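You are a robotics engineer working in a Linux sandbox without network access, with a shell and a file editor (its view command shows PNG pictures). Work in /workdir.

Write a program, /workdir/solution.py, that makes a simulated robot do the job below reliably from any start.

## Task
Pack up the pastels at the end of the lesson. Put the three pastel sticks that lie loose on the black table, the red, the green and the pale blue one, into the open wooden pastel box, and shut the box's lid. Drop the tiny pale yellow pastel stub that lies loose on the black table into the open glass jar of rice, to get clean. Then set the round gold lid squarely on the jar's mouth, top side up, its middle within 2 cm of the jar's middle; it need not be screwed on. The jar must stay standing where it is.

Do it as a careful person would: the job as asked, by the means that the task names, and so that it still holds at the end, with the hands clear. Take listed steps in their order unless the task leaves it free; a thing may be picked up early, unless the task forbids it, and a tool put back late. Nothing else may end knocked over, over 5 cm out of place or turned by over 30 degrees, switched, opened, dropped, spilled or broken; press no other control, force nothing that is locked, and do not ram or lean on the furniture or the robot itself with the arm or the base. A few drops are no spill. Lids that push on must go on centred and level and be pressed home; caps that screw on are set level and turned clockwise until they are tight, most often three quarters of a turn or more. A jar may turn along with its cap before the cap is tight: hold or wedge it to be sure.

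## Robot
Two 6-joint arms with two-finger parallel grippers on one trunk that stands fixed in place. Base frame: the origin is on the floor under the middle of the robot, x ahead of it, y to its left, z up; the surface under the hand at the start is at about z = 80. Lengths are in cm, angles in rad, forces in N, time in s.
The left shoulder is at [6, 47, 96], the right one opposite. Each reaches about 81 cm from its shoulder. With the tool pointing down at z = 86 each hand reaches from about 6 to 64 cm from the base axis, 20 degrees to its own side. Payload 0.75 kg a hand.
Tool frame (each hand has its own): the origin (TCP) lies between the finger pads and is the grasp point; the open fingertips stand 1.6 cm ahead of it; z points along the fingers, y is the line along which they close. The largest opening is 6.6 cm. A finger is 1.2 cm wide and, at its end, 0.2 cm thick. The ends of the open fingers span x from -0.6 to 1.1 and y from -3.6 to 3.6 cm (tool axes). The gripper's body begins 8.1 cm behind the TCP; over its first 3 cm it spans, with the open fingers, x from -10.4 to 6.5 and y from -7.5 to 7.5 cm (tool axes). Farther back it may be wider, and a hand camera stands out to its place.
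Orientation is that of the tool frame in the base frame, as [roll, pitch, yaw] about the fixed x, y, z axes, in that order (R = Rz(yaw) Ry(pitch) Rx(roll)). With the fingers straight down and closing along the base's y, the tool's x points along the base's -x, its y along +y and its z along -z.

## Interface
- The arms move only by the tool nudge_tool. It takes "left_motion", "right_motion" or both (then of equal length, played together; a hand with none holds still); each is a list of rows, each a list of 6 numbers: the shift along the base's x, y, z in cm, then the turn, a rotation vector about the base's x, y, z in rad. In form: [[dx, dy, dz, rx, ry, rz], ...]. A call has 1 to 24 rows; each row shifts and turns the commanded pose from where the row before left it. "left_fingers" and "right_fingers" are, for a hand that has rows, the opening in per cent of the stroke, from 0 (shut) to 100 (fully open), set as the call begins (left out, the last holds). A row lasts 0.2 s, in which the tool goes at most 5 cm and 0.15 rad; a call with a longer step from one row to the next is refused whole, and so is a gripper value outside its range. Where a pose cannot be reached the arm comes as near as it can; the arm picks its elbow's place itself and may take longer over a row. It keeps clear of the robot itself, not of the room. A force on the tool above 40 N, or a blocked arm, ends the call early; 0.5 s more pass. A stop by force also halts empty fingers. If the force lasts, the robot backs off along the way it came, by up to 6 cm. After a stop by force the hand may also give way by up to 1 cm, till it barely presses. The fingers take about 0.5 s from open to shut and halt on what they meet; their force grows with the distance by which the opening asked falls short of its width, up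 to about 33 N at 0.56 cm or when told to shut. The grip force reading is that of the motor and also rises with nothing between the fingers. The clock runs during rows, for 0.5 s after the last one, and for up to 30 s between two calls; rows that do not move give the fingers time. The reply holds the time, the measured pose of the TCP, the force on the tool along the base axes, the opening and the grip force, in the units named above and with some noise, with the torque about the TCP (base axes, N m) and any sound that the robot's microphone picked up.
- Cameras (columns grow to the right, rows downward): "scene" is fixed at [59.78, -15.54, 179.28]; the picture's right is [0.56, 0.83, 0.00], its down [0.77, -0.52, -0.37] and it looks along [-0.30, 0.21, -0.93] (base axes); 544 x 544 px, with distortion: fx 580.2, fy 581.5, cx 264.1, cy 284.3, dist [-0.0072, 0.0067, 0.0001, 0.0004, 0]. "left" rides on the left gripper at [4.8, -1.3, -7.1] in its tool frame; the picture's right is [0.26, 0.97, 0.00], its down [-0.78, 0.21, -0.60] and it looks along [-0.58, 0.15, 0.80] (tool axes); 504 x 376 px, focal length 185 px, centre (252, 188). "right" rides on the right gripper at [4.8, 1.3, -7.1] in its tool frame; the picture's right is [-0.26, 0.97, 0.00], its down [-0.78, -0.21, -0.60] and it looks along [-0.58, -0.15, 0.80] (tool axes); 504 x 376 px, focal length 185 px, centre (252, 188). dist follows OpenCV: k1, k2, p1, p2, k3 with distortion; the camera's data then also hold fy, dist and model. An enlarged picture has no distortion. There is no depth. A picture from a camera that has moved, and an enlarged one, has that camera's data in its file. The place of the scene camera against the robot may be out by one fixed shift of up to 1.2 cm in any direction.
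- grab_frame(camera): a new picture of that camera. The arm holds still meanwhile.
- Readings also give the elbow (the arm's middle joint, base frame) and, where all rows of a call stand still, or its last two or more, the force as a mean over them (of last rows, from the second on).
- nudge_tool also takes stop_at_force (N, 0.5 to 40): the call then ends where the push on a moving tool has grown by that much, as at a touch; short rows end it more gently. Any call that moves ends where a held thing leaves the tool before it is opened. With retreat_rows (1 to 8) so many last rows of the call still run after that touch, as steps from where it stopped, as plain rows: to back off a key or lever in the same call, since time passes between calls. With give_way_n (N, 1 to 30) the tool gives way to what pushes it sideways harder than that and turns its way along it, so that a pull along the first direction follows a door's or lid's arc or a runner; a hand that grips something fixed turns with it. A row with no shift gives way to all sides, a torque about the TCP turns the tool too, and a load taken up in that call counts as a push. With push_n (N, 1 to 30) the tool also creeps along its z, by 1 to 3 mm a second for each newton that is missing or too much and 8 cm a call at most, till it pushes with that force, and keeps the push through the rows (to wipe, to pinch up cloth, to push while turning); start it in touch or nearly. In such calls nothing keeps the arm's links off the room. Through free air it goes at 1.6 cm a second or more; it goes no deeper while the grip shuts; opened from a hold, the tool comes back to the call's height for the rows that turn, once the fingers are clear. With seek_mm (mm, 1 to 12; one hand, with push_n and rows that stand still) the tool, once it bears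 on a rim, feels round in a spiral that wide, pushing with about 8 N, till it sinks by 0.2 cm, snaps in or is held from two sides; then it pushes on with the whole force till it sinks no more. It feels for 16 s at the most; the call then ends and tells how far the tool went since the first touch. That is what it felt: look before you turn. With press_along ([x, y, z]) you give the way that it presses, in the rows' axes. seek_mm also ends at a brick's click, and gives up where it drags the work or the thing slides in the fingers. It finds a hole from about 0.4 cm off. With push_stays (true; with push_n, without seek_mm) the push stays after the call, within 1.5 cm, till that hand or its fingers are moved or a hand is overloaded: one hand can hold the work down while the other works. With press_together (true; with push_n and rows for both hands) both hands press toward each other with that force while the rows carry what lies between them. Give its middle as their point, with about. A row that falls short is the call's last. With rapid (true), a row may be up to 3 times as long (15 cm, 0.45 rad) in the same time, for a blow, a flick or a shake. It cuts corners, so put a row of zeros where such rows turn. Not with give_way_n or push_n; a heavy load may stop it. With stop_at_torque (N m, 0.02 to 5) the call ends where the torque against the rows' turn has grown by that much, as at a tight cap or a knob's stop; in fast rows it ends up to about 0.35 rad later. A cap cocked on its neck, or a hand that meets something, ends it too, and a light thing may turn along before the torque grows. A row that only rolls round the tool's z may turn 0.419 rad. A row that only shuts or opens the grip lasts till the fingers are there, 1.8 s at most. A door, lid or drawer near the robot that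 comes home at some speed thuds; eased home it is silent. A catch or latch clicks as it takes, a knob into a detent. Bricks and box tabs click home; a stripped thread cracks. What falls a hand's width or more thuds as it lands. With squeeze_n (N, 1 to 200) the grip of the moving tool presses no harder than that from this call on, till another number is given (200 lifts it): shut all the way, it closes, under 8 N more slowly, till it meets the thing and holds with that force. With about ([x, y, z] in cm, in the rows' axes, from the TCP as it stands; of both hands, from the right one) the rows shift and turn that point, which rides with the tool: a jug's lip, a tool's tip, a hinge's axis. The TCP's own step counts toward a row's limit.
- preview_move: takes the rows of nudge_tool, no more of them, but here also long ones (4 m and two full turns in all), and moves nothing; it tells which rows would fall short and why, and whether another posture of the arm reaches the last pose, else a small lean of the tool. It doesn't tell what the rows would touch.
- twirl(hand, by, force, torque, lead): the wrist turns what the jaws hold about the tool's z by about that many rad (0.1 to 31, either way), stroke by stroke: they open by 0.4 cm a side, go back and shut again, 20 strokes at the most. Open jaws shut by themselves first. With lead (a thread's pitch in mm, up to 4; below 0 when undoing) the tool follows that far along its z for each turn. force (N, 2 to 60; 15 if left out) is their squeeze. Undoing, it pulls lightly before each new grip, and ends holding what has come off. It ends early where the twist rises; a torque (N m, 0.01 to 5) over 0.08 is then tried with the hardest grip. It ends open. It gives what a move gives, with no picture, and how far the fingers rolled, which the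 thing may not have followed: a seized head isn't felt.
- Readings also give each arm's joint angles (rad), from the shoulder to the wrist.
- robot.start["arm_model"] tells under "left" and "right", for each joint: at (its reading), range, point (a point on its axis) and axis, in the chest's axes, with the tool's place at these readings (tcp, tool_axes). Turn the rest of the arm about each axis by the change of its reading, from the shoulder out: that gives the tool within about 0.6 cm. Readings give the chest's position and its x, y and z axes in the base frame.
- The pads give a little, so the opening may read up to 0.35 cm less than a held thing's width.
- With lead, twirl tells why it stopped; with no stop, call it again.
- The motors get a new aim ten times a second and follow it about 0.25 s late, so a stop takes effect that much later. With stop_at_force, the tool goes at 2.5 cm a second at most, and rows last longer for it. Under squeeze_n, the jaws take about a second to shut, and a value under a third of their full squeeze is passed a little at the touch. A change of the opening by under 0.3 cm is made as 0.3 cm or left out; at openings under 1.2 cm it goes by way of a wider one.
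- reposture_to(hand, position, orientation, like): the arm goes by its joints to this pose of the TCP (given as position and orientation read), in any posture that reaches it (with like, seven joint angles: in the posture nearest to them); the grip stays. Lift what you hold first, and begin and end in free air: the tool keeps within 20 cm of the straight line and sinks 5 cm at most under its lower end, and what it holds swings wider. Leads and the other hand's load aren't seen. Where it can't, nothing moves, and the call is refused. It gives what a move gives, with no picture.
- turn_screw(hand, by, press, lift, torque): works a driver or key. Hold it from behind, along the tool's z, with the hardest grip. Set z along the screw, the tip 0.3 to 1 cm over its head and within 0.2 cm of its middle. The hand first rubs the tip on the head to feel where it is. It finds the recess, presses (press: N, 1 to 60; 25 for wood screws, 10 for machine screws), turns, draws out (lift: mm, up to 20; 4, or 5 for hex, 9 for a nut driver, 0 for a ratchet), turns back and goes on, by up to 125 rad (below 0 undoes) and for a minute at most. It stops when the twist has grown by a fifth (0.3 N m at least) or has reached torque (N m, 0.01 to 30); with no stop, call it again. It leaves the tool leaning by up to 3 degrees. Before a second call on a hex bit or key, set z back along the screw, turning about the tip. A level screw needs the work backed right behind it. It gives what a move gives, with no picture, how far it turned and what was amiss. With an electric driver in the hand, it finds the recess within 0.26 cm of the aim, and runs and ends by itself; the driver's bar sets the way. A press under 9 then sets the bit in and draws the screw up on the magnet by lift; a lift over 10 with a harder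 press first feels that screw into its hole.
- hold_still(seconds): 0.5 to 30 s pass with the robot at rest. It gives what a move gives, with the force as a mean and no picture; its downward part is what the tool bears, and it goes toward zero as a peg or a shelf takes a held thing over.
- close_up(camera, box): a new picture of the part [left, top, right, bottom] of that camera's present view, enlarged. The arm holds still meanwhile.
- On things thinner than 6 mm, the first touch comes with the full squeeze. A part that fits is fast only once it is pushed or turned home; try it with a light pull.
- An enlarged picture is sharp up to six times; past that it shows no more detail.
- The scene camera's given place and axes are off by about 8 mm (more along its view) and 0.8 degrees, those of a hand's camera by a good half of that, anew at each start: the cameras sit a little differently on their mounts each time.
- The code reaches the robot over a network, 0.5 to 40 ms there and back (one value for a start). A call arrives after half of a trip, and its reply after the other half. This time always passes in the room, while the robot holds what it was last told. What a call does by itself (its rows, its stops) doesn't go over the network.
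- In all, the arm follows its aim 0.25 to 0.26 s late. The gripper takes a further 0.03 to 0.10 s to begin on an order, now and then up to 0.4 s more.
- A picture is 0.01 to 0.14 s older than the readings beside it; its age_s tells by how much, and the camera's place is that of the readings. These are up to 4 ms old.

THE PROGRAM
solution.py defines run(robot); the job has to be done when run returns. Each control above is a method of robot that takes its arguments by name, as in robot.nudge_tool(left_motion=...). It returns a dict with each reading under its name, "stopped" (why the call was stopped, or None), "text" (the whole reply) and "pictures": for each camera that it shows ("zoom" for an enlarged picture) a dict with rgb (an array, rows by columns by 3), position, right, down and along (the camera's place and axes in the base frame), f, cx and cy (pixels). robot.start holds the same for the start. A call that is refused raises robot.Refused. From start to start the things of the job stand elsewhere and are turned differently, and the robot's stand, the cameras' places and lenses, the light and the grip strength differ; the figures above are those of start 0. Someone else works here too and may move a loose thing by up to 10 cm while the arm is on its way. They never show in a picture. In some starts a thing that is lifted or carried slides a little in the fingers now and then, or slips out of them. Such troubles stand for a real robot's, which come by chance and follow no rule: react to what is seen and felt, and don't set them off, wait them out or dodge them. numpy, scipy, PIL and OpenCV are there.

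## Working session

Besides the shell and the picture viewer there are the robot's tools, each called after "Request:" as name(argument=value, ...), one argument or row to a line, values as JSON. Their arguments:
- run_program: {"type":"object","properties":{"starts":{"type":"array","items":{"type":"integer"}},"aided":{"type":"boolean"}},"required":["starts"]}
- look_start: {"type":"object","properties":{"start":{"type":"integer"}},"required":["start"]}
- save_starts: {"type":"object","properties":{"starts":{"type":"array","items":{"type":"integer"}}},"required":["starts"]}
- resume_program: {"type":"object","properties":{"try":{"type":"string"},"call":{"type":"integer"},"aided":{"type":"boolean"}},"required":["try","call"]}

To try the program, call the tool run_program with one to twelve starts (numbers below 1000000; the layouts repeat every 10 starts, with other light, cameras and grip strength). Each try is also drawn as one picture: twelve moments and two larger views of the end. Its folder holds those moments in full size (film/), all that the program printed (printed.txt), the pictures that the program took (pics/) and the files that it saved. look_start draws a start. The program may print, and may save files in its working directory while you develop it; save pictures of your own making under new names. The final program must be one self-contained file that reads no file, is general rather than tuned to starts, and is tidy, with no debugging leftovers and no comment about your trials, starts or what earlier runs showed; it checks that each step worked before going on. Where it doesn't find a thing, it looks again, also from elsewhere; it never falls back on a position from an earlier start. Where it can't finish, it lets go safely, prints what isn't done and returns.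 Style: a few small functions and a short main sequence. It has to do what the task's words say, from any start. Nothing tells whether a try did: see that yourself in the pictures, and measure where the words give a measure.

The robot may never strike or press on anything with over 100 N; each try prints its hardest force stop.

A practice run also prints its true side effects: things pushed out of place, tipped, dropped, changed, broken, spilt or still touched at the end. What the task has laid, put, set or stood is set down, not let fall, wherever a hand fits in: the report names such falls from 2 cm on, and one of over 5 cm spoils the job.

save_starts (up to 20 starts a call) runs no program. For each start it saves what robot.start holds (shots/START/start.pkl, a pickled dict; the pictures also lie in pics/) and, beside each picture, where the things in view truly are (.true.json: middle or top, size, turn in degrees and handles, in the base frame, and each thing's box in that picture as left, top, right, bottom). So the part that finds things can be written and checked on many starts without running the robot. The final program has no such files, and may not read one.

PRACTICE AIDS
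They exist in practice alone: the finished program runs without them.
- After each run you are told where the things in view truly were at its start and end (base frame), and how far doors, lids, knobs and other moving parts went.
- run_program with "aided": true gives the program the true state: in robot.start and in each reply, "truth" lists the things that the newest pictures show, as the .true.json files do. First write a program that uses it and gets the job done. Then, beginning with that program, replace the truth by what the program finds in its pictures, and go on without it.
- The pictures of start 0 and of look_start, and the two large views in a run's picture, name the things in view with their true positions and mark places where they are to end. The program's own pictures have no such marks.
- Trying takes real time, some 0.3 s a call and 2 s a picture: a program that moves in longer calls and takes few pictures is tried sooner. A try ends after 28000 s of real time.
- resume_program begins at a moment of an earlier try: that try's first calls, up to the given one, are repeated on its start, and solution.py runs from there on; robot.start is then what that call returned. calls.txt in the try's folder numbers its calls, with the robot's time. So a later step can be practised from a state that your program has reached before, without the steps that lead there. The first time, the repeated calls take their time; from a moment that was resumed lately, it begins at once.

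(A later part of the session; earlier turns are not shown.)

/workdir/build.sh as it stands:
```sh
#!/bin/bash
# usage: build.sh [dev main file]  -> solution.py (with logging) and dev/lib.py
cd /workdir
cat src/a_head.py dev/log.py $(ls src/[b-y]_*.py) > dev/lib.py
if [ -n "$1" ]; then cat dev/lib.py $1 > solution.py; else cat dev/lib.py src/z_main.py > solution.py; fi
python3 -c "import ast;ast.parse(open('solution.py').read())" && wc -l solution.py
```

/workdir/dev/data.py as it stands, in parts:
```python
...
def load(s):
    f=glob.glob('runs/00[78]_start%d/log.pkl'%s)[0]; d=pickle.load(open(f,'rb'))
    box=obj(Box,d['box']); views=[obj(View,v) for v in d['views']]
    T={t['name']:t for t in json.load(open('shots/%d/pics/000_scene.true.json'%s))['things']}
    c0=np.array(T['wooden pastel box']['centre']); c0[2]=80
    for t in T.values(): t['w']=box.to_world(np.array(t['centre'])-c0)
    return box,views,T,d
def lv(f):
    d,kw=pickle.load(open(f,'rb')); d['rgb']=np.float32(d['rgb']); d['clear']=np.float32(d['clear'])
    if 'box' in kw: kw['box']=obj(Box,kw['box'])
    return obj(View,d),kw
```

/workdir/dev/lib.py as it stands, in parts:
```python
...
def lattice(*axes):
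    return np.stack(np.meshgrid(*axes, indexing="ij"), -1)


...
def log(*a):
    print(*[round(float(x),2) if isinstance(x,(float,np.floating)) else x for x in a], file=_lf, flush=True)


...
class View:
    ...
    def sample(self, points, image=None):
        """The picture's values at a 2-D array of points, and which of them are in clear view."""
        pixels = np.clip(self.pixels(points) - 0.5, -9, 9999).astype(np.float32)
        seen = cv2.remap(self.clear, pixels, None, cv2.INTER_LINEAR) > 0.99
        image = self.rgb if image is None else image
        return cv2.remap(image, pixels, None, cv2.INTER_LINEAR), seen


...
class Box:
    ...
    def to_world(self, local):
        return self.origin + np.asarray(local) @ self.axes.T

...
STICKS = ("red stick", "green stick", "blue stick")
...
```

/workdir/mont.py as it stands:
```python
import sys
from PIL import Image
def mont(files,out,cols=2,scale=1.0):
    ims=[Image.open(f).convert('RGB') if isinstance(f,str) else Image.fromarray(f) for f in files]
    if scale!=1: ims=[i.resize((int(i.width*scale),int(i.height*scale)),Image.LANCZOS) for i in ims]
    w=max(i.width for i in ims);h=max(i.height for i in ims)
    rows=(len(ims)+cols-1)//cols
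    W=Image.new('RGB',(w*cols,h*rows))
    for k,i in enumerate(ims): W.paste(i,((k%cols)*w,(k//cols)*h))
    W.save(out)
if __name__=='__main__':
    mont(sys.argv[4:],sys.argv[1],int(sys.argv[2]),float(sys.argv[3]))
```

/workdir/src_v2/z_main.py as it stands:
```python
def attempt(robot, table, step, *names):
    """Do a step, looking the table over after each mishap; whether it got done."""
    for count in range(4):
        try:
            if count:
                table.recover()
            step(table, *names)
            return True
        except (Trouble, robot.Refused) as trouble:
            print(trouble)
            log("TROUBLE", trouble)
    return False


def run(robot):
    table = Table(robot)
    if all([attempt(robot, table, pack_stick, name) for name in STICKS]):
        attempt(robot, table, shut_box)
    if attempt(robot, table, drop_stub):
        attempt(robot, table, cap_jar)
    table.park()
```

```bash
cd /workdir; cat src/h_job.py; cat src/z_main.py; cat dev/log.py
```

```text
# ---------------------------------------------------------------- taking things

Grasp = namedtuple("Grasp", "arm pitch heading opening end_heading")
Handling = namedtuple("Handling", "half depth force openings pitches")

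UPRIGHT_FIRST = (0, 15, -15, 25, -25, 35)
HANDLING = {name: Handling((pastel.length / 2, 0.73, 0.68), 0.15, 12, (3.2, 2.7, 2.3), (25, 35, 15, -15, 0, -25))
            for name, pastel in PASTELS.items()}
HANDLING["stub"] = HANDLING["stub"]._replace(pitches=UPRIGHT_FIRST)
HANDLING["lid"] = Handling((3.05, 3.05, 0.75), 0.4, 20, (FULL_OPENING,), UPRIGHT_FIRST)


def holding_pose(name, foot, heading, pitch):
    """The pose in which the fingers hold a thing that rests on the point foot."""
    return Pose(foot + (HANDLING[name].depth + 0.5 * abs(np.sin(np.radians(pitch)))) * UP, facing(heading, pitch))


def hovering(pose, height):
    """Above a pose, and so far back that the camera has the place between the fingers in view."""
    return Pose(pose.tip + height * (UP + min(0, pose.axes[2, 0]) * np.cross(pose.axes[:, 1], UP)), pose.axes)


def foot_of(name, find):
    return find.centre - (LID_HEIGHT if name == "lid" else PASTEL_RADIUS) * UP


def outline_of(name, find):
    """Points on the outside of a thing."""
    half = np.array(HANDLING[name].half)
    points = solid(*np.c_[-half, half], step=0.7)
    if name == "lid":
        points = circles([(LID_RADIUS, -half[2]), (LID_RADIUS, half[2])]).reshape(-1, 3)
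    return points @ turn("z", find.yaw).T + foot_of(name, find) + half[2] * UP


def crowding(pose, points, obstacles, wanted):
    """A cost for having less room than is wanted."""
    room = clearance(pose, points, obstacles) / wanted
    return 12 * max(0, 1 - room) if room > 0.1 else np.inf


class Table:
    """The arms, the box, the map, and where each loose thing was last seen."""

    def __init__(self, robot):
        self.robot, self.arms = robot, {side: Arm(robot, side) for side in SIDES}
        self.busy, self.grasp, self.taken_at, self.things, self.delivered = None, None, None, {}, set()
        for rest in ([24, 42, 109], [22, 30, 112]):
            for arm in self.arms.values():
                arm.finger_views.append(arm.finger_view())
                arm.rest = Pose(np.multiply(rest, [1.0, SIDES[arm.side], 1.0]), facing(0))
                arm.move(arm.rest, step=4)
                arm.finger_views.append(arm.finger_view())
            self.scene = Scene(robot)
            self.box = self.scene.find_open_box()
            if self.box and len(self.box.empty) >= len(STICKS):
                break
        else:
            raise Trouble("the open pastel box is not to be seen")
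        self.take_stock()
        tints = {slot: slot_looks(*self.scene.box_views[0], slot)[1] for slot in self.box.empty}
        self.slots = dict(zip(STICKS, min(itertools.permutations(tints, len(STICKS)), key=lambda slots: sum(
            np.linalg.norm(tints[slot] - PASTELS[name].tint) for slot, name in zip(slots, STICKS)))))
        log('slots', self.slots)

    def take_stock(self):
        views, jar = self.scene.survey(self.box), self.things.get("jar")
        self.chart = Map(self.box, views)
        self.things = {name: find_thing(name, views, self.box) for name in [*HANDLING, "jar"]}
        self.things["jar"] = self.things["jar"] or jar
        for k, v in self.things.items(): log('found', k, v and self.box.to_local(v.centre), v and v.yaw, v and v.doubt)

    def recover(self):
        """Back off, see whether the hand still holds its thing, and look the table over afresh."""
        arm = self.busy
        if arm:
            arm.send([[0, 0, 1.5, 0, 0, 0]] * 3 + [[0] * 6] * 3)
            if arm.opening() < 1:
                arm.load, self.grasp = [], None
        self.park()
        self.box.opening = 0
        self.box = self.scene.find_open_box() or self.box
        self.take_stock()

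    def lost(self, name):
        return self.grasp is None and self.things[name] is None

    def locate(self, name):
        """Where a thing lies; if the fixed camera did not show it, the hands' cameras go and look."""
        for y, x in itertools.product((-36, -18, 0, 18, 36), (-12, 5)):
            spot = self.box.to_world([x, y, 0])
            arm, pose = self.arms["left" if spot[1] > 0 else "right"], Pose(spot + [-3, 0, 19], facing(0))
            if self.things[name] is None and self.effort(arm, pose) < np.inf:
                self.use(arm).travel(pose, self.obstacles())
                arm.look(self.chart)
                self.things[name] = find_thing(name, [arm.close_up(spot, 13)], self.box)
                log('search', name, x, y, self.things[name])
        if self.things[name] is None:
            raise Trouble(f"the {name} is not to be seen")
        return self.things[name]

    def obstacles(self, without=None):
        """Distance functions of all known solids, except for one thing and what that rests on."""
        box, reach = self.box, COVER_LENGTH / 2 + 0.3
        solids = [block(box.origin, box.axes, [*BOX_HALF, BOX_HEIGHT]),
                  block(box.cover_point(box.opening, reach, 0, COVER_THICKNESS / 2),
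                        box.axes @ turn("y", box.opening), [reach, BOX_HALF[1], COVER_THICKNESS / 2])]
        for name, find in self.things.items():
            if find and name in PASTELS:
                solids.append(block(find.centre, turn("z", find.yaw), HANDLING[name].half))
            elif find:
                solids.append(post(find.centre, JAR_RADIUS, JAR_HEIGHT) if name == "jar"
                              else post(find.centre, LID_RADIUS, find.centre[2] - TABLE))
        if self.things.get(without) is None:
            return solids
        inside = foot_of(without, self.things[without]) + (0.5 if self.on_table(without) else -0.5) * UP
        return [distance for distance in solids if min(distance(np.array([inside, inside + UP]))) > 0]

    def on_table(self, name):
        return foot_of(name, self.things[name])[2] < TABLE + 0.1

    def park(self):
        if self.busy:
            self.busy.travel(self.busy.rest, self.obstacles())
        self.busy = None

    def use(self, arm):
        """Get the other arm out of the way; on first use, find out where this one truly is."""
        if arm is not self.busy:
            self.park()
        self.busy = arm
        if not arm.looks:
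            arm.travel(Pose(self.box.to_world([-7, 27 * SIDES[arm.side], 19]), facing(0)), self.obstacles())
            if arm.finger_views:
                arm.calibrate()
            arm.look(self.chart)
        return arm

    def look_at_box(self):
        if not self.chart.shows_box(self.busy.look(self.chart)):
            raise Trouble("the box is not where it was seen")

    def look_for(self, name):
        """Where the busy hand's camera sees the thing now, or None."""
        arm, expected = self.busy, self.things[name]
        if name == "lid" and not self.on_table(name):
            return fit_lid(arm.close_up(expected.centre, 7), expected.centre)[0]
        whole = arm.look(self.chart)
        if not self.on_table(name):
            return expected
        near = arm.close_up(expected.centre, 7)
        dump(name, near, box=self.box.__dict__, name=name, expected=tuple(expected))
        dump('whole', whole, box=self.box.__dict__, name=name, expected=tuple(expected))
        find = find_thing(name, [near], self.box) or find_thing(name, [whole], self.box)
        log('  seen', name, *((find.centre - expected.centre, find.yaw, find.doubt) if find else ['NONE']))
        return find

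    def effort(self, arm, pose, without=None):
        """A cost for holding the hand in this pose and above it."""
        poses = [pose, hovering(pose, 5)]
        strain = max(map(arm.strain, poses))
        if strain > 30:
            return np.inf
        return strain + max(crowding(pose, hand_points(3), self.obstacles(without), 1.8) for pose in poses)

    def plan(self, name, foot, end_headings):
        """The easiest way to take a thing such that the same hand can bring it to the point foot."""
        find, handling, others = self.things[name], HANDLING[name], self.obstacles(name)
        headings = find.yaw + np.arange(0, 360, {"lid": 15, "stub": 90}.get(name, 180))
        best = (np.inf, None)
        for arm, (rank, pitch) in itertools.product(self.arms.values(), enumerate(handling.pitches)):
            end_cost, end_heading = min((self.effort(arm, holding_pose(name, foot, h, pitch), name), h)
                                        for h in end_headings)
            for heading in headings if end_cost + rank < best[0] else []:
                pose = holding_pose(name, foot_of(name, find), heading, pitch)
                endwise = name == "stub" and abs(np.sin(np.radians(heading - find.yaw))) > 0.5
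                effort = end_cost + rank + 2 * endwise + self.effort(arm, pose, name)
                for opening in handling.openings if effort < best[0] else []:
                    cost = effort + 2 * (max(handling.openings) - opening)
                    cost += crowding(pose, finger_points(opening + 0.6 * endwise), others, 0.6)
                    if cost < best[0]:
                        best = (cost, Grasp(arm, pitch, heading, opening + 0.6 * endwise, end_heading))
        if best[1] is None:
            raise Trouble(f"no hand can get at the {name}")
        log('plan', name, best[1].arm.side, *best[1][1:], 'cost', best[0])
        return best[1]

    def approach(self, name, grasp):
        """Close in on the thing, looking at each stop; the pose to take it in, or None if it has moved."""
        arm, before, heading = self.use(grasp.arm), self.things[name], grasp.heading
        arm.grip(grasp.opening)
        arm.travel(hovering(holding_pose(name, foot_of(name, before), heading, grasp.pitch), 6), self.obstacles())
        for first in (True, False):
            self.things[name] = find = self.look_for(name) or (None if first else before)
            if find is None:
                raise Trouble(f"the {name} is not where it was seen")
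            twist = (find.yaw - before.yaw + 90) % 180 - 90
            if np.linalg.norm(find.centre - before.centre) > 1 or abs(twist) > 30:
                return None
            before, heading = find, heading + twist
            pose = holding_pose(name, foot_of(name, find), heading, grasp.pitch)
            arm.move(hovering(pose, 3.0), within=0.3) if first else arm.move(raised(pose, 1.6), within=0.13)
        return pose

    def pick(self, name, foot, end_headings):
        """Take a thing up, unless it is in hand already; returns the grasp that holds it."""
        if self.grasp:
            self.use(self.grasp.arm)
            return self.grasp
        self.locate(name)
        for _ in range(4):
            grasp = self.plan(name, foot, end_headings)
            pose = self.approach(name, grasp)
            if pose:
                break
        else:
            raise Trouble(f"the {name} does not keep its place")
        arm, outline = grasp.arm, outline_of(name, self.things[name])
        if arm.lower(pose) > (0.45 if self.on_table(name) else 1.0):
            raise Trouble(f"the fingers do not get down beside the {name}")
        arm.grip(0, HANDLING[name].force)
        if not 2 * HANDLING[name].half[1] - 0.5 < arm.opening() < grasp.opening - 0.25:
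            arm.grip(grasp.opening)
            raise Trouble(f"the fingers missed the {name}")
        arm.load, self.things[name] = [(outline - arm.pose().tip) @ arm.pose().axes], None
        self.grasp, self.taken_at = grasp, pose
        dump('gripped', arm.close_up(arm.pose().tip, 5), pose=tuple(arm.pose()), name=name, box=self.box.__dict__)
        arm.move(raised(pose, 3.5))
        return grasp

    def release(self, extra):
        """Open the fingers by so much and go up."""
        arm, self.grasp = self.busy, None
        arm.load = []
        arm.grip(arm.opening() + extra)
        arm.move(raised(arm.pose(), 5))

    def clear_hands(self):
        """Put back whatever is still in hand, and park."""
        if self.grasp:
            self.use(self.grasp.arm).travel(raised(self.taken_at, 3), self.obstacles())
            self.busy.lower(self.taken_at)
            self.release(0.7)
        self.park()


# ---------------------------------------------------------------- the job

def attempt(table, step, *names):
    """Do a step, looking the table over after each mishap; if it cannot be done, empty the hands."""
    for count in range(4):
        try:
            if count:
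                table.recover()
            step(table, *names)
            return True
        except (Trouble, table.robot.Refused) as trouble:
            print(f"Trouble: {trouble}")
            log("TROUBLE", trouble)
    with contextlib.suppress(Trouble, table.robot.Refused):
        table.recover()
        table.clear_hands()
    return False


def run(robot):
    try:
        table = Table(robot)
    except (Trouble, robot.Refused) as trouble:
        print(f"Nothing is done: {trouble}")
        return
    done = {f"{name} in the box": attempt(table, pack_stick, name) for name in STICKS}
    done["box shut"] = all(done.values()) and attempt(table, shut_box)
    done["stub in the rice"] = attempt(table, drop_stub)
    done["lid on the jar"] = done["stub in the rice"] and attempt(table, cap_jar)
    done["hands clear"] = attempt(table, Table.clear_hands)
    print("All done." if all(done.values()) else "Not done: " + ", ".join(part for part in done if not done[part]))
import pickle
np.set_printoptions(precision=2, suppress=True, linewidth=170)
_lf=open('log.txt' if __name__!='lib' else '/dev/null','w')
def log(*a):
    print(*[round(float(x),2) if isinstance(x,(float,np.floating)) else x for x in a], file=_lf, flush=True)


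_n=[0]; _truth=[None]
def dump(tag, view, **kw):
    if __name__=='lib': return
    d=dict(view.__dict__); d['rgb']=np.uint8(view.rgb); d['clear']=np.uint8(view.clear); _n[0]+=1; kw['truth']=_truth[0]
    pickle.dump((d,kw),open('v%03d_%s.pkl'%(_n[0],tag.replace(' ','')),'wb'))


_notes=[]
def note(arm, rows, options):
    r=arm.reply
    _notes.append((arm.side, np.array(rows), options, {k:v for k,v in r.items() if k!='pictures'}))
    pickle.dump(_notes,open('notes.pkl','wb'))


def truth_gap():
    t = _truth[0] and _truth[0][0]
    if not t: return ''
    t = {x['name']: x for x in t}
    if 'jar lid' not in t or 'rice jar' not in t: return ''
    return 'TRUE', np.array(t['jar lid']['centre']) - t['rice jar']['centre'] - [0, 0, 6.4 - 0.75], t['jar lid'].get('tilt')
```

```bash
cd /workdir; cat src/i_steps.py
```

```text
# ---------------------------------------------------------------- the steps

HEADINGS = np.arange(0, 360, 30)


def fell_into_slot(table, name):
    """Look for a lost stick in the box: True if it lies in a free slot, else its place is noted."""
    box, find = table.box, stick_in_box(table.scene.box_views[0], table.scene.box_views[-1], PASTELS[name])
    for owner in STICKS[STICKS.index(name):] if find else []:
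        off = (find.centre - box.slot_floor(table.slots[owner])) @ box.axes
        if abs(off[0]) < 1.8 and abs(off[1]) < 0.8 and abs(np.sin(np.radians(find.yaw - box.yaw))) < 0.3:
            table.slots[owner], table.slots[name] = table.slots[name], table.slots[owner]
            return True
    table.things[name] = find
    return name in table.delivered and find is None


def pack_stick(table, name):
    if table.box.opening < 60:
        raise Trouble("the box does not stand open")
    if table.lost(name) and fell_into_slot(table, name):
        return
    box, slot = table.box, table.slots[name]
    grasp = table.pick(name, box.slot_floor(slot), [box.yaw, box.yaw + 180])
    arm, pose = grasp.arm, holding_pose(name, box.slot_floor(slot), grasp.end_heading, grasp.pitch)
    arm.travel(raised(pose, 3.4), table.obstacles())
    table.look_at_box()
    arm.move(raised(pose, 1.9), within=0.15)
    arm.look(table.chart)
    dump('held', arm.close_up(arm.pose().tip, 5), pose=tuple(arm.pose()), name=name, box=box.__dict__)
    arm.move(raised(pose, 1.3), within=0.13)
    arm.lower(pose)
    table.release(0.55)
    table.delivered.add(name)
    arm.look(table.chart)
    view = arm.close_up(box.slot_floor(slot), 6)
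    dump('slot', view, box=box.__dict__, slot=slot, name=name)
    log('LOOKS', slot_looks(view, box, slot), 1000 * view.dbg)
    if slot_looks(view, box, slot)[0]:
        raise Trouble(f"the {name} does not show in its slot")
    box.empty = [other for other in box.empty if other != slot]


def straddling(box, opening, side, gap):
    """The pose in which the fingers reach round the cover's left edge, which rests on the lower one."""
    tilt = np.interp(opening, [10, 70], [35, 0])
    axes = box.axes @ turn("y", opening) @ turn("z", 10) @ turn("x", tilt) @ [[-1, 0, 0], [0, 0, -1], [0, -1, 0]]
    return Pose(box.cover_point(opening, 14.5, side, 0) - gap / 2 * axes[:, 1], axes)


def lower_cover(table):
    """Draw the cover forward between the loose fingers, let it down on the lower one and slip that out."""
    box, arm, wide, narrow = table.box, table.use(table.arms["left"]), FULL_OPENING, 3.0
    start = box.opening - 10
    arm.grip(wide)
    arm.travel(straddling(box, start, 18, wide), table.obstacles())
    table.look_at_box()
    arm.move(straddling(box, start, 17, wide), within=0.3)
    try:
        arm.move(straddling(box, start, 11.1, wide), step=1.0)
        for gap, openings in ((narrow, (85, 70, 55)), (wide, (45, 30, 15))):
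            arm.grip(gap)
            for box.opening in openings:
                arm.move(straddling(box, box.opening, 11.1, gap), step=1.0)
        with contextlib.suppress(Trouble):
            arm.look(table.chart)
        arm.move(straddling(box, 8, 11.8, wide), step=0.5, within=0.25)
        arm.move(straddling(box, 3, 12.1, wide), step=0.4)
        arm.move(straddling(box, 1.5, 15.5, wide), step=0.4)
    except Trouble:
        arm.grip(wide)
        arm.send([[*box.axes[:, 1].tolist(), 0, 0, 0]] * 7)
        raise
    box.opening = 0
    arm.move(raised(straddling(box, 1.5, 17, wide), 5))


def shut_box(table):
    if table.box.opening > 60:
        lower_cover(table)
    box, arm = table.box, table.use(table.arms["left"])
    top = Pose(box.cover_point(0, 15, 5, COVER_THICKNESS), facing(box.yaw - 45))
    arm.grip(0)
    arm.travel(raised(top, 4), table.obstacles())
    arm.look(table.chart)
    arm.move(raised(top, 1), within=0.2)
    ajar = arm.lower(raised(top, -1.5)) - 1.5
    log('AJAR', ajar)
    arm.move(raised(top, 5))
    if ajar > 0.35:
        raise Trouble("the box's lid stands ajar")


def mouth(table, height=0.0):
    return table.locate("jar").centre + (JAR_HEIGHT - BAND_HEIGHT + height) * UP


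def measure_jar(table, span):
    """Measure the jar's neck from where the busy hand is; returns the view."""
    view = table.busy.close_up(table.things["jar"].centre, 6)
    dump('jar', view, box=table.box.__dict__, expected=tuple(table.things["jar"]), pose=tuple(table.busy.pose()))
    find = fit_neck(view, table.things["jar"].centre, span)
    if find is None:
        raise Trouble("the jar is not where it was seen")
    table.things["jar"] = find
    return view


def sight_jar(table, name):
    """Hold the thing just beyond the jar, so that the camera sees the neck past it, and measure that."""
    arm, pitch, _, _, heading = table.grasp
    beyond_jar = (3.0 - 0.05 * pitch) * turn("z", heading)[:, 0]
    arm.travel(holding_pose(name, mouth(table, 3.0) + beyond_jar, heading, pitch), table.obstacles())
    measure_jar(table, 1.5)
    arm.move(holding_pose(name, mouth(table, 1.8) + beyond_jar, heading, pitch), within=0.25)
    measure_jar(table, 0.4)


def face_jar(table, back):
    """Bring the camera of the handiest empty hand above the jar, so far behind its axis."""
    def pose(arm, heading, pitch):
        axes = facing(heading, pitch)
        return Pose(mouth(table, 13) - back * turn("z", heading)[:, 0] - axes @ arm.mount.place, axes)

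    now = table.busy.pose().axes if table.busy else facing(0)
    way = min(itertools.product(table.arms.values(), HEADINGS, (0, -15, -25)), key=lambda way: (
        table.effort(way[0], pose(*way)) + 5 * (way[0] is not table.busy)
        + np.linalg.norm(rotation_between(now, facing(*way[1:])))))
    log('  face_jar', way[0].side, *way[1:])
    arm = table.use(way[0])
    arm.grip(FULL_OPENING)
    arm.travel(pose(*way), table.obstacles())


def rice_shows_stub(table):
    face_jar(table, 1.2)
    view = measure_jar(table, 1.5)
    dump('rice', view, jar=table.things['jar'].centre)
    log('INRICE', stub_in_rice(view, table.things["jar"].centre), view.dbg)
    return stub_in_rice(view, table.things["jar"].centre)


def drop_stub(table):
    if table.lost("stub") and ("stub" in table.delivered or rice_shows_stub(table)):
        return
    arm, pitch, _, _, heading = table.pick("stub", mouth(table), HEADINGS)
    sight_jar(table, "stub")
    arm.move(holding_pose("stub", mouth(table, 1.0), heading, pitch), within=0.25)
    if arm.lower(holding_pose("stub", mouth(table, -0.8), heading, pitch)) > 0.5:
        raise Trouble("the stub does not go into the jar's mouth")
    table.release(0.7)
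    table.delivered.add("stub")
    if not rice_shows_stub(table):
        raise Trouble("the stub does not show in the rice")


def lid_in_hand(table):
    """The middle of the held lid's top and its tilt, as a rotation vector."""
    arm, here = table.busy, table.busy.pose()
    view, across = arm.close_up(here.tip, 5), here.axes[:, 1]
    view.clear[:] = 1
    dump('held', view, pose=tuple(arm.pose()), name='lid', jar=table.things['jar'].centre, box=table.box.__dict__)
    top = here.tip + LID_HEIGHT * UP - holding_pose("lid", np.zeros(3), 0, table.grasp.pitch).tip
    ways = np.array([np.r_[0.9 * np.cross(across, UP), 0, 0, 0], np.r_[0.9 * UP, 0, 0, 0], np.r_[0, 0, 0, 0.3 * across]])
    fit, support = fit_circles(view, LID_TOP, np.r_[top, 0, 0, 0], ways, 23)
    log('INHAND', fit[:3] - top, np.degrees(fit[3:]), support, 'to mouth', fit[:3] - mouth(table), truth_gap())
    if support < 0.4:
        raise Trouble("the lid does not show in the fingers")
    return fit[:3], fit[3:]


def seat_lid(table, offset):
    """Lower the held lid, level, over the jar's neck; whether it went on."""
    arm = table.busy
    sight_jar(table, "lid")
    (top, tilt), here = lid_in_hand(table), arm.pose()
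    level = Rotation.from_rotvec(-tilt).as_matrix()
    on_rim = Pose(mouth(table, LID_HEIGHT) + offset + level @ (here.tip - top), level @ here.axes)
    arm.move(raised(on_rim, 1.2))
    arm.expect()
    arm.move(raised(on_rim, 0.8), within=0.12)
    arm.move(raised(on_rim, 0.35), within=0.07)
    lid_in_hand(table)  # dbg
    left = arm.lower(raised(on_rim, -LID_SEAT - 0.15))
    top, tilt = lid_in_hand(table)
    log('SEAT', left, top[2] - mouth(table, LID_HEIGHT - LID_SEAT)[2], np.degrees(np.linalg.norm(tilt)))
    if top[2] < mouth(table, LID_HEIGHT - LID_SEAT + 0.3)[2] and np.linalg.norm(tilt) < np.radians(6):
        return True
    arm.move(raised(on_rim, 2.0))
    return False


def jar_is_capped(table):
    """Whether the lid shows level on the jar; if it lies askew there, its place is noted."""
    face_jar(table, 8.0)
    view = table.busy.close_up(mouth(table), 7)
    dump('capped', view, jar=table.things['jar'].centre)
    find, tilt = fit_lid(view, mouth(table, 1.0))
    if find and tilt > 7:
        table.things["lid"] = find
    return find is not None and tilt <= 7


def cap_jar(table):
    if table.lost("lid") and jar_is_capped(table):
        return
    table.pick("lid", mouth(table), HEADINGS)
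    offsets = [np.zeros(3)] + [0.15 * turn("z", table.grasp.end_heading + way)[:, 0] for way in (0, 180, 90, 270)]
    if not any(seat_lid(table, offset) for offset in offsets):
        raise Trouble("the lid does not go on the jar")
    table.release(1)
    if not jar_is_capped(table):
        raise Trouble("the lid does not show level on the jar")
```

```bash
cd /workdir; ./build.sh; cat dev/m7.py dev/data.py dev/t26.py; ls runs | tail -30; ls runs/020_start46; grep -h -E "TRUTH|in box" runs/020_start4*/log.txt runs/020_start5*/log.txt
```

```text
1412 solution.py

def run(robot):
    import random
    rnd = random.Random(int(robot.start['pictures']['scene']['position'][0] * 100))
    table = Table(robot)
    for name in STICKS:
        box = table.box
        grasp = table.pick(name, box.slot_floor(table.slots[name]), [box.yaw, box.yaw + 180])
        arm = grasp.arm
        for _ in range(30):
            pose = holding_pose(name, box.to_world([rnd.uniform(-6, 3), rnd.uniform(-6, 11), 4.5]), rnd.uniform(0, 360), grasp.pitch)
            if table.effort(arm, pose) < 5: break
        arm.travel(pose, table.obstacles())
        table.release(0.7)
        table.park()
        table.scene.find_open_box()
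        log('TRUTH', [t for t in _truth[0][0] if t['name'] in ('scarlet pastel', 'leaf green pastel', 'sky blue pastel')])
    attempt(table, shut_box)
    table.park()
import sys,pickle,json,glob,time; sys.path[:0]=['dev','.']
from lib import *
from mont import mont
def obj(cls,d):
    o=cls.__new__(cls); o.__dict__.update(d)
    if cls is View and 'clear' not in d: o.clear=np.ones(o.rgb.shape[:2],np.float32)
    return o
def load(s):
    f=glob.glob('runs/00[78]_start%d/log.pkl'%s)[0]; d=pickle.load(open(f,'rb'))
    box=obj(Box,d['box']); views=[obj(View,v) for v in d['views']]
    T={t['name']:t for t in json.load(open('shots/%d/pics/000_scene.true.json'%s))['things']}
    c0=np.array(T['wooden pastel box']['centre']); c0[2]=80
    for t in T.values(): t['w']=box.to_world(np.array(t['centre'])-c0)
    return box,views,T,d
def lv(f):
    d,kw=pickle.load(open(f,'rb')); d['rgb']=np.float32(d['rgb']); d['clear']=np.float32(d['clear'])
    if 'box' in kw: kw['box']=obj(Box,kw['box'])
    return obj(View,d),kw
from data import *
ims=[]
for s,k in ((41,1),(43,2),(43,3),(44,3),(44,4),(40,3)):
    fs=sorted(glob.glob('runs/019_start%d/v*_box.pkl'%s))
    (v0,k0),(v1,k1)=lv(fs[0]),lv(fs[k])
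    local = lattice(np.arange(-9, 9, 0.06), np.arange(-14, 14, 0.06), [2.0])[:, :, 0]
    old,new=v0.sample(k0['box'].to_world(local))[0],v1.sample(k1['box'].to_world(local))[0]
    ch=np.linalg.norm(blur(np.log((new + 10) / (old + 10)), 2), axis=-1)
    ims+= [np.uint8(old),np.uint8(new),np.uint8(np.clip(ch*300,0,255))[...,None].repeat(3,2)]
rows=[np.hstack(ims[i:i+3]) for i in range(0,len(ims),3)]
cv2.imwrite('pics/m.png',cv2.resize(np.vstack(rows),None,fx=0.8,fy=0.8,interpolation=cv2.INTER_AREA)[...,::-1])
015_start102
015_start215
015_start331
015_start447
015_start553
015_start668
015_start774
015_start886
015_start999
016_start668
017_start33
017_start39
018_start1010
018_start331
018_start447
018_start668
018_start774
018_start886
019_start40
019_start41
019_start42
019_start43
019_start44
019_start45
020_start46
020_start47
020_start48
020_start49
020_start50
020_start51
calls.txt
film
film.png
log.txt
notes.pkl
pics
printed.txt
solution.py
v001_box.pkl
v002_tile.pkl
v003_tile.pkl
v004_tile.pkl
v005_tile.pkl
v006_tile.pkl
v007_tile.pkl
v008_tile.pkl
v009_tile.pkl
v010_look.pkl
v011_look.pkl
v012_redstick.pkl
v013_whole.pkl
v014_look.pkl
v015_redstick.pkl
v016_whole.pkl
v017_gripped.pkl
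v018_box.pkl
v019_look.pkl
v020_greenstick.pkl
v021_whole.pkl
v022_look.pkl
v023_greenstick.pkl
v024_whole.pkl
v025_gripped.pkl
v026_box.pkl
v027_look.pkl
v028_bluestick.pkl
v029_whole.pkl
v030_look.pkl
v031_bluestick.pkl
v032_whole.pkl
v033_gripped.pkl
v034_box.pkl
v035_look.pkl
v036_look.pkl
v037_look.pkl
TRUTH [{'name': 'scarlet pastel', 'centre': [39.6, 11.7, 81.9], 'size': [5.4, 1.5, 1.3], 'yaw': -139.0, 'tilt': 32, 'foot_top_z': [80.5, 83.4]}, {'name': 'leaf green pastel', 'centre': [45.9, 25.8, 80.6], 'size': [5.4, 1.4, 1.3], 'yaw': -51.0, 'tilt': 1, 'foot_top_z': [80.0, 81.3]}, {'name': 'sky blue pastel', 'centre': [29.9, 17.3, 80.7], 'size': [3.8, 1.5, 1.3], 'yaw': -37.0, 'tilt': 0, 'foot_top_z': [80.0, 81.3]}]
TRUTH [{'name': 'scarlet pastel', 'centre': [39.6, 11.7, 81.9], 'size': [5.4, 1.5, 1.3], 'yaw': -139.0, 'tilt': 32, 'foot_top_z': [80.5, 83.4]}, {'name': 'leaf green pastel', 'centre': [41.4, 9.5, 82.7], 'size': [5.4, 1.4, 1.3], 'yaw': 65.0, 'tilt': 3, 'foot_top_z': [82.0, 83.4]}, {'name': 'sky blue pastel', 'centre': [29.9, 17.3, 80.7], 'size': [3.8, 1.5, 1.3], 'yaw': -37.0, 'tilt': 0, 'foot_top_z': [80.0, 81.3]}]
TRUTH [{'name': 'scarlet pastel', 'centre': [39.6, 11.7, 81.9], 'size': [5.4, 1.5, 1.3], 'yaw': -139.0, 'tilt': 32, 'foot_top_z': [80.5, 83.4]}, {'name': 'leaf green pastel', 'centre': [41.4, 9.5, 82.7], 'size': [5.4, 1.4, 1.3], 'yaw': 65.0, 'tilt': 3, 'foot_top_z': [82.0, 83.4]}, {'name': 'sky blue pastel', 'centre': [43.4, 15.2, 81.9], 'size': [3.8, 1.5, 1.3], 'yaw': -71.0, 'tilt': 35, 'foot_top_z': [80.5, 83.3]}]
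TRUTH [{'name': 'scarlet pastel', 'centre': [39.6, 10.1, 82.7], 'size': [5.4, 1.5, 1.3], 'yaw': -92.0, 'tilt': 7, 'foot_top_z': [81.9, 83.5]}, {'name': 'leaf green pastel', 'centre': [43.6, 19.8, 80.6], 'size': [5.4, 1.4, 1.3], 'yaw': 94.0, 'tilt': 1, 'foot_top_z': [80.0, 81.3]}, {'name': 'sky blue pastel', 'centre': [29.8, 17.2, 80.7], 'size': [3.8, 1.5, 1.3], 'yaw': 151.0, 'tilt': 0, 'foot_top_z': [80.0, 81.3]}]
TRUTH [{'name': 'scarlet pastel', 'centre': [39.6, 10.1, 82.7], 'size': [5.4, 1.5, 1.3], 'yaw': -92.0, 'tilt': 7, 'foot_top_z': [81.9, 83.5]}, {'name': 'leaf green pastel', 'centre': [45.1, 10.7, 82.2], 'size': [5.4, 1.4, 1.3], 'yaw': -6.0, 'tilt': 145, 'foot_top_z': [81.2, 83.2]}, {'name': 'sky blue pastel', 'centre': [29.8, 17.2, 80.7], 'size': [3.8, 1.5, 1.3], 'yaw': 151.0, 'tilt': 0, 'foot_top_z': [80.0, 81.3]}]
TRUTH [{'name': 'scarlet pastel', 'centre': [39.5, 10.0, 82.7], 'size': [5.4, 1.5, 1.3], 'yaw': -90.0, 'tilt': 2, 'foot_top_z': [82.0, 83.5]}, {'name': 'leaf green pastel', 'centre': [45.3, 10.5, 82.2], 'size': [5.4, 1.4, 1.3], 'yaw': 8.0, 'tilt': 145, 'foot_top_z': [81.2, 83.2]}, {'name': 'sky blue pastel', 'centre': [42.5, 11.5, 82.0], 'size': [3.8, 1.5, 1.3], 'yaw': 11.0, 'tilt': 75, 'foot_top_z': [81.1, 82.9]}]
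TRUTH [{'name': 'scarlet pastel', 'centre': [37.8, 20.4, 82.7], 'size': [5.4, 1.5, 1.3], 'yaw': -88.0, 'tilt': 17, 'foot_top_z': [81.8, 83.5]}, {'name': 'leaf green pastel', 'centre': [44.8, 43.8, 80.6], 'size': [5.4, 1.4, 1.3], 'yaw': -95.0, 'tilt': 1, 'foot_top_z': [80.0, 81.3]}, {'name': 'sky blue pastel', 'centre': [30.0, 29.0, 80.7], 'size': [3.8, 1.5, 1.3], 'yaw': 25.0, 'tilt': 0, 'foot_top_z': [80.0, 81.3]}]
TRUTH [{'name': 'scarlet pastel', 'centre': [38.4, 20.8, 82.1], 'size': [5.4, 1.5, 1.3], 'yaw': -77.0, 'tilt': 32, 'foot_top_z': [80.5, 83.7]}, {'name': 'leaf green pastel', 'centre': [41.4, 15.7, 82.0], 'size': [5.4, 1.4, 1.3], 'yaw': -99.0, 'tilt': 78, 'foot_top_z': [81.1, 82.8]}, {'name': 'sky blue pastel', 'centre': [30.0, 29.0, 80.7], 'size': [3.8, 1.5, 1.3], 'yaw': 25.0, 'tilt': 0, 'foot_top_z': [80.0, 81.3]}]
TRUTH [{'name': 'scarlet pastel', 'centre': [38.4, 20.8, 82.1], 'size': [5.4, 1.5, 1.3], 'yaw': -77.0, 'tilt': 32, 'foot_top_z': [80.5, 83.7]}, {'name': 'leaf green pastel', 'centre': [41.4, 15.8, 82.0], 'size': [5.4, 1.4, 1.3], 'yaw': -99.0, 'tilt': 78, 'foot_top_z': [81.1, 82.8]}, {'name': 'sky blue pastel', 'centre': [42.4, 12.1, 81.5], 'size': [3.8, 1.5, 1.3], 'yaw': 12.0, 'tilt': 0, 'foot_top_z': [80.8, 82.1]}]
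TRUTH [{'name': 'scarlet pastel', 'centre': [34.3, 9.4, 82.2], 'size': [5.4, 1.5, 1.3], 'yaw': 160.0, 'tilt': 104, 'foot_top_z': [80.5, 83.9]}, {'name': 'leaf green pastel', 'centre': [48.7, 37.9, 80.6], 'size': [5.4, 1.4, 1.3], 'yaw': -101.0, 'tilt': 1, 'foot_top_z': [80.0, 81.3]}, {'name': 'sky blue pastel', 'centre': [24.5, 22.9, 80.7], 'size': [3.8, 1.5, 1.3], 'yaw': 55.0, 'tilt': 0, 'foot_top_z': [80.0, 81.3]}]
TRUTH [{'name': 'scarlet pastel', 'centre': [34.1, 8.9, 82.2], 'size': [5.4, 1.5, 1.3], 'yaw': 160.0, 'tilt': 141, 'foot_top_z': [80.5, 84.0]}, {'name': 'leaf green pastel', 'centre': [33.5, 15.6, 82.0], 'size': [5.4, 1.4, 1.3], 'yaw': 90.0, 'tilt': 22, 'foot_top_z': [81.1, 82.8]}, {'name': 'sky blue pastel', 'centre': [24.5, 22.9, 80.7], 'size': [3.8, 1.5, 1.3], 'yaw': 55.0, 'tilt': 0, 'foot_top_z': [80.0, 81.3]}]
TRUTH [{'name': 'scarlet pastel', 'centre': [34.1, 8.9, 82.2], 'size': [5.4, 1.5, 1.3], 'yaw': 160.0, 'tilt': 141, 'foot_top_z': [80.5, 84.0]}, {'name': 'leaf green pastel', 'centre': [33.5, 15.6, 82.0], 'size': [5.4, 1.4, 1.3], 'yaw': 90.0, 'tilt': 23, 'foot_top_z': [81.1, 82.8]}, {'name': 'sky blue pastel', 'centre': [42.8, 22.4, 81.8], 'size': [3.8, 1.5, 1.3], 'yaw': 141.0, 'tilt': 41, 'foot_top_z': [80.5, 83.1]}]
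TRUTH [{'name': 'scarlet pastel', 'centre': [43.3, 2.4, 82.0], 'size': [5.4, 1.5, 1.3], 'yaw': 104.0, 'tilt': 79, 'foot_top_z': [81.1, 82.9]}, {'name': 'leaf green pastel', 'centre': [41.2, 33.3, 80.6], 'size': [5.4, 1.4, 1.3], 'yaw': 87.0, 'tilt': 1, 'foot_top_z': [80.0, 81.3]}, {'name': 'sky blue pastel', 'centre': [28.1, 11.0, 80.7], 'size': [3.8, 1.5, 1.3], 'yaw': 174.0, 'tilt': 0, 'foot_top_z': [80.0, 81.3]}]
TRUTH [{'name': 'scarlet pastel', 'centre': [43.3, 2.4, 82.0], 'size': [5.4, 1.5, 1.3], 'yaw': 104.0, 'tilt': 79, 'foot_top_z': [81.1, 82.9]}, {'name': 'leaf green pastel', 'centre': [41.4, 7.5, 82.0], 'size': [5.4, 1.4, 1.3], 'yaw': -102.0, 'tilt': 26, 'foot_top_z': [81.1, 82.9]}, {'name': 'sky blue pastel', 'centre': [28.1, 11.0, 80.7], 'size': [3.8, 1.5, 1.3], 'yaw': 174.0, 'tilt': 0, 'foot_top_z': [80.0, 81.3]}]
TRUTH [{'name': 'scarlet pastel', 'centre': [43.3, 2.4, 82.0], 'size': [5.4, 1.5, 1.3], 'yaw': 104.0, 'tilt': 79, 'foot_top_z': [81.1, 82.9]}, {'name': 'leaf green pastel', 'centre': [41.4, 7.5, 82.0], 'size': [5.4, 1.4, 1.3], 'yaw': -102.0, 'tilt': 26, 'foot_top_z': [81.1, 82.9]}, {'name': 'sky blue pastel', 'centre': [39.3, 1.4, 82.2], 'size': [3.8, 1.5, 1.3], 'yaw': 52.0, 'tilt': 21, 'foot_top_z': [81.1, 83.3]}]
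TRUTH [{'name': 'scarlet pastel', 'centre': [39.1, 5.2, 82.2], 'size': [5.4, 1.5, 1.3], 'yaw': -130.0, 'tilt': 153, 'foot_top_z': [81.0, 83.4]}, {'name': 'leaf green pastel', 'centre': [47.4, 26.6, 80.6], 'size': [5.4, 1.4, 1.3], 'yaw': 82.0, 'tilt': 1, 'foot_top_z': [80.0, 81.3]}, {'name': 'sky blue pastel', 'centre': [29.1, 7.9, 80.7], 'size': [3.8, 1.5, 1.3], 'yaw': 96.0, 'tilt': 0, 'foot_top_z': [80.0, 81.3]}]
TRUTH [{'name': 'scarlet pastel', 'centre': [39.1, 5.3, 82.2], 'size': [5.4, 1.5, 1.3], 'yaw': -130.0, 'tilt': 146, 'foot_top_z': [81.0, 83.4]}, {'name': 'leaf green pastel', 'centre': [35.5, 2.9, 82.7], 'size': [5.4, 1.4, 1.3], 'yaw': -101.0, 'tilt': 110, 'foot_top_z': [81.6, 83.7]}, {'name': 'sky blue pastel', 'centre': [29.1, 7.9, 80.7], 'size': [3.8, 1.5, 1.3], 'yaw': 96.0, 'tilt': 0, 'foot_top_z': [80.0, 81.3]}]
TRUTH [{'name': 'scarlet pastel', 'centre': [39.1, 5.3, 82.2], 'size': [5.4, 1.5, 1.3], 'yaw': -129.0, 'tilt': 146, 'foot_top_z': [81.0, 83.4]}, {'name': 'leaf green pastel', 'centre': [35.5, 2.9, 82.7], 'size': [5.4, 1.4, 1.3], 'yaw': -101.0, 'tilt': 110, 'foot_top_z': [81.6, 83.7]}, {'name': 'sky blue pastel', 'centre': [38.9, 10.7, 82.0], 'size': [3.8, 1.5, 1.3], 'yaw': -89.0, 'tilt': 0, 'foot_top_z': [81.3, 82.6]}]
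```

```bash
cd /workdir; cat dev/m5.py
```

```text
# practice harness: fakes mishaps
import random
_run = run
def run(robot):
    seed = int(abs(robot.start['left_position'][0] * 1000 + robot.start['pictures']['scene']['position'][0] * 100))
    rnd = random.Random(seed)
    plan = {n: rnd.choice(MODES[n]) for n in MODES}
    log('FAKE plan', plan); print('fake', plan)
    state = {'name': None, 'rows': 0}
    pick0, send0, stock0 = Table.pick, Arm.send, Table.take_stock
    def pick(self, name, foot, ends):
        mode = plan.get(name)
        if mode == 'move' and self.things[name]:
            plan[name] = None
            for _ in range(50):
                a, d = rnd.uniform(0, 6.28), rnd.uniform(2, 10)
                c = self.things[name].centre + [d * np.cos(a), d * np.sin(a), 0]
                if min(o(c[None])[0] for o in self.obstacles(name)) > 4.5 and self.box.to_local(c)[0] > -17: break
            log('FAKE move', name, c - self.things[name].centre)
            self.things[name] = self.things[name]._replace(centre=c, yaw=self.things[name].yaw + (0 if name == 'lid' else rnd.uniform(-40, 40)))
        if mode == 'hide':
            plan[name] = None; self.things[name] = None
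        g = pick0(self, name, foot, ends)
        state.update(name=name, foot=foot, table=self)
        if plan.get(name) == 'drop': state['at'] = rnd.choice([rnd.uniform(0.15, 0.6), rnd.uniform(0.6, 1.0)])
        return g
    def send(self, rows, **options):
        name = state['name']
        if name and plan.get(name) in ('drop', 'late') and self.load and not options:
            d = np.linalg.norm((self.pose().tip - state['foot'])[:2])
            if plan[name] == 'drop' and len(rows) > 6:
                plan[name] = None
                send0(self, rows[:max(1, int(len(rows) * state['at']))])
            elif plan[name] == 'late' and d < 0.6 and self.pose().tip[2] - state['foot'][2] < 4.5:
                plan[name] = None
            else:
                return send0(self, rows, **options)
            log('FAKE drop', name, state['table'].box.to_local(self.pose().tip))
            w = self.opening()
            send0(self, [[0] * 6] * 3, **{f'{self.side}_fingers': min(100, 100 * (w + 0.8) / 6.6)})
            send0(self, [[0] * 6] * 2, **{f'{self.side}_fingers': 0})
            return 'the held thing left the tool'
        return send0(self, rows, **options)
    Table.pick, Arm.send = pick, send
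    _run(robot)
MODES = {'red stick': ['drop', 'late', 'move', 'hide'], 'green stick': ['drop', 'drop', 'late', 'move'], 'blue stick': ['drop', 'late', 'move', 'drop'],
         'stub': ['drop', 'late', 'move', 'hide'], 'lid': ['move', 'late', 'hide', 'move']}
```

```bash
cd /workdir; cat > dev/t27.py <<'E'
from data import *
import ast
NAMES={'scarlet pastel':'red stick','leaf green pastel':'green stick','sky blue pastel':'blue stick'}
def cases():
    for s in range(46,52):
        fs=sorted(glob.glob('runs/020_start%d/v*_box.pkl'%s))
        T=[ast.literal_eval(l[6:]) for l in open('runs/020_start%d/log.txt'%s) if l.startswith('TRUTH')]
        lay=json.load(open('shots/%d/pics/000_scene.true.json'%(s%10)))['things']
        c0=np.array([t for t in lay if t['name']=='wooden pastel box'][0]['centre']); c0[2]=80
        for k in range(3):
            (v0,k0),(v1,k1)=lv(fs[k]),lv(fs[k+1])
            yield s,STICKS[k],(v0,k0['box']),(v1,k1['box']),np.array(T[k][k]['centre'])-c0,T[k][k]['yaw']
if __name__=='__main__':
    ims=[]
    for s,name,a,b,c,yaw in cases():
        local = lattice(np.arange(-9, 9, 0.08), np.arange(-14, 14, 0.08), [2.0])[:, :, 0]
        new=np.uint8(b[0].sample(b[1].to_world(local))[0]).copy()
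        cv2.circle(new,(int((c[1]+14)/.08),int((c[0]+9)/.08)),3,(255,0,255),-1)
        ims.append(new); print(s,name,c,yaw)
    rows=[np.hstack(ims[i:i+3]) for i in range(0,len(ims),3)]
    cv2.imwrite('pics/m.png',np.vstack(rows)[...,::-1])
E
python3 dev/t27.py
```

```text
46 red stick [-5.4  4.7  1.9] -139.0
46 green stick [-3.6  2.5  2.7] 65.0
46 blue stick [-1.6  8.2  1.9] -71.0
47 red stick [-5.4  8.1  2.7] -92.0
47 green stick [0.1 8.7 2.2] -6.0
47 blue stick [-2.5  9.5  2. ] 11.0
48 red stick [-2.2  8.4  2.7] -88.0
48 green stick [1.4 3.7 2. ] -99.0
48 blue stick [2.4 0.1 1.5] 12.0
49 red stick [-5.7 -2.6  2.2] 160.0
49 green stick [-6.5  3.6  2. ] 90.0
49 blue stick [ 2.8 10.4  1.8] 141.0
50 red stick [3.3 0.4 2. ] 104.0
50 green stick [1.4 5.5 2. ] -102.0
50 blue stick [-0.7 -0.6  2.2] 52.0
51 red stick [-0.9  3.2  2.2] -130.0
51 green stick [-4.5  0.9  2.7] -101.0
51 blue stick [-1.1  8.7  2. ] -89.0
```

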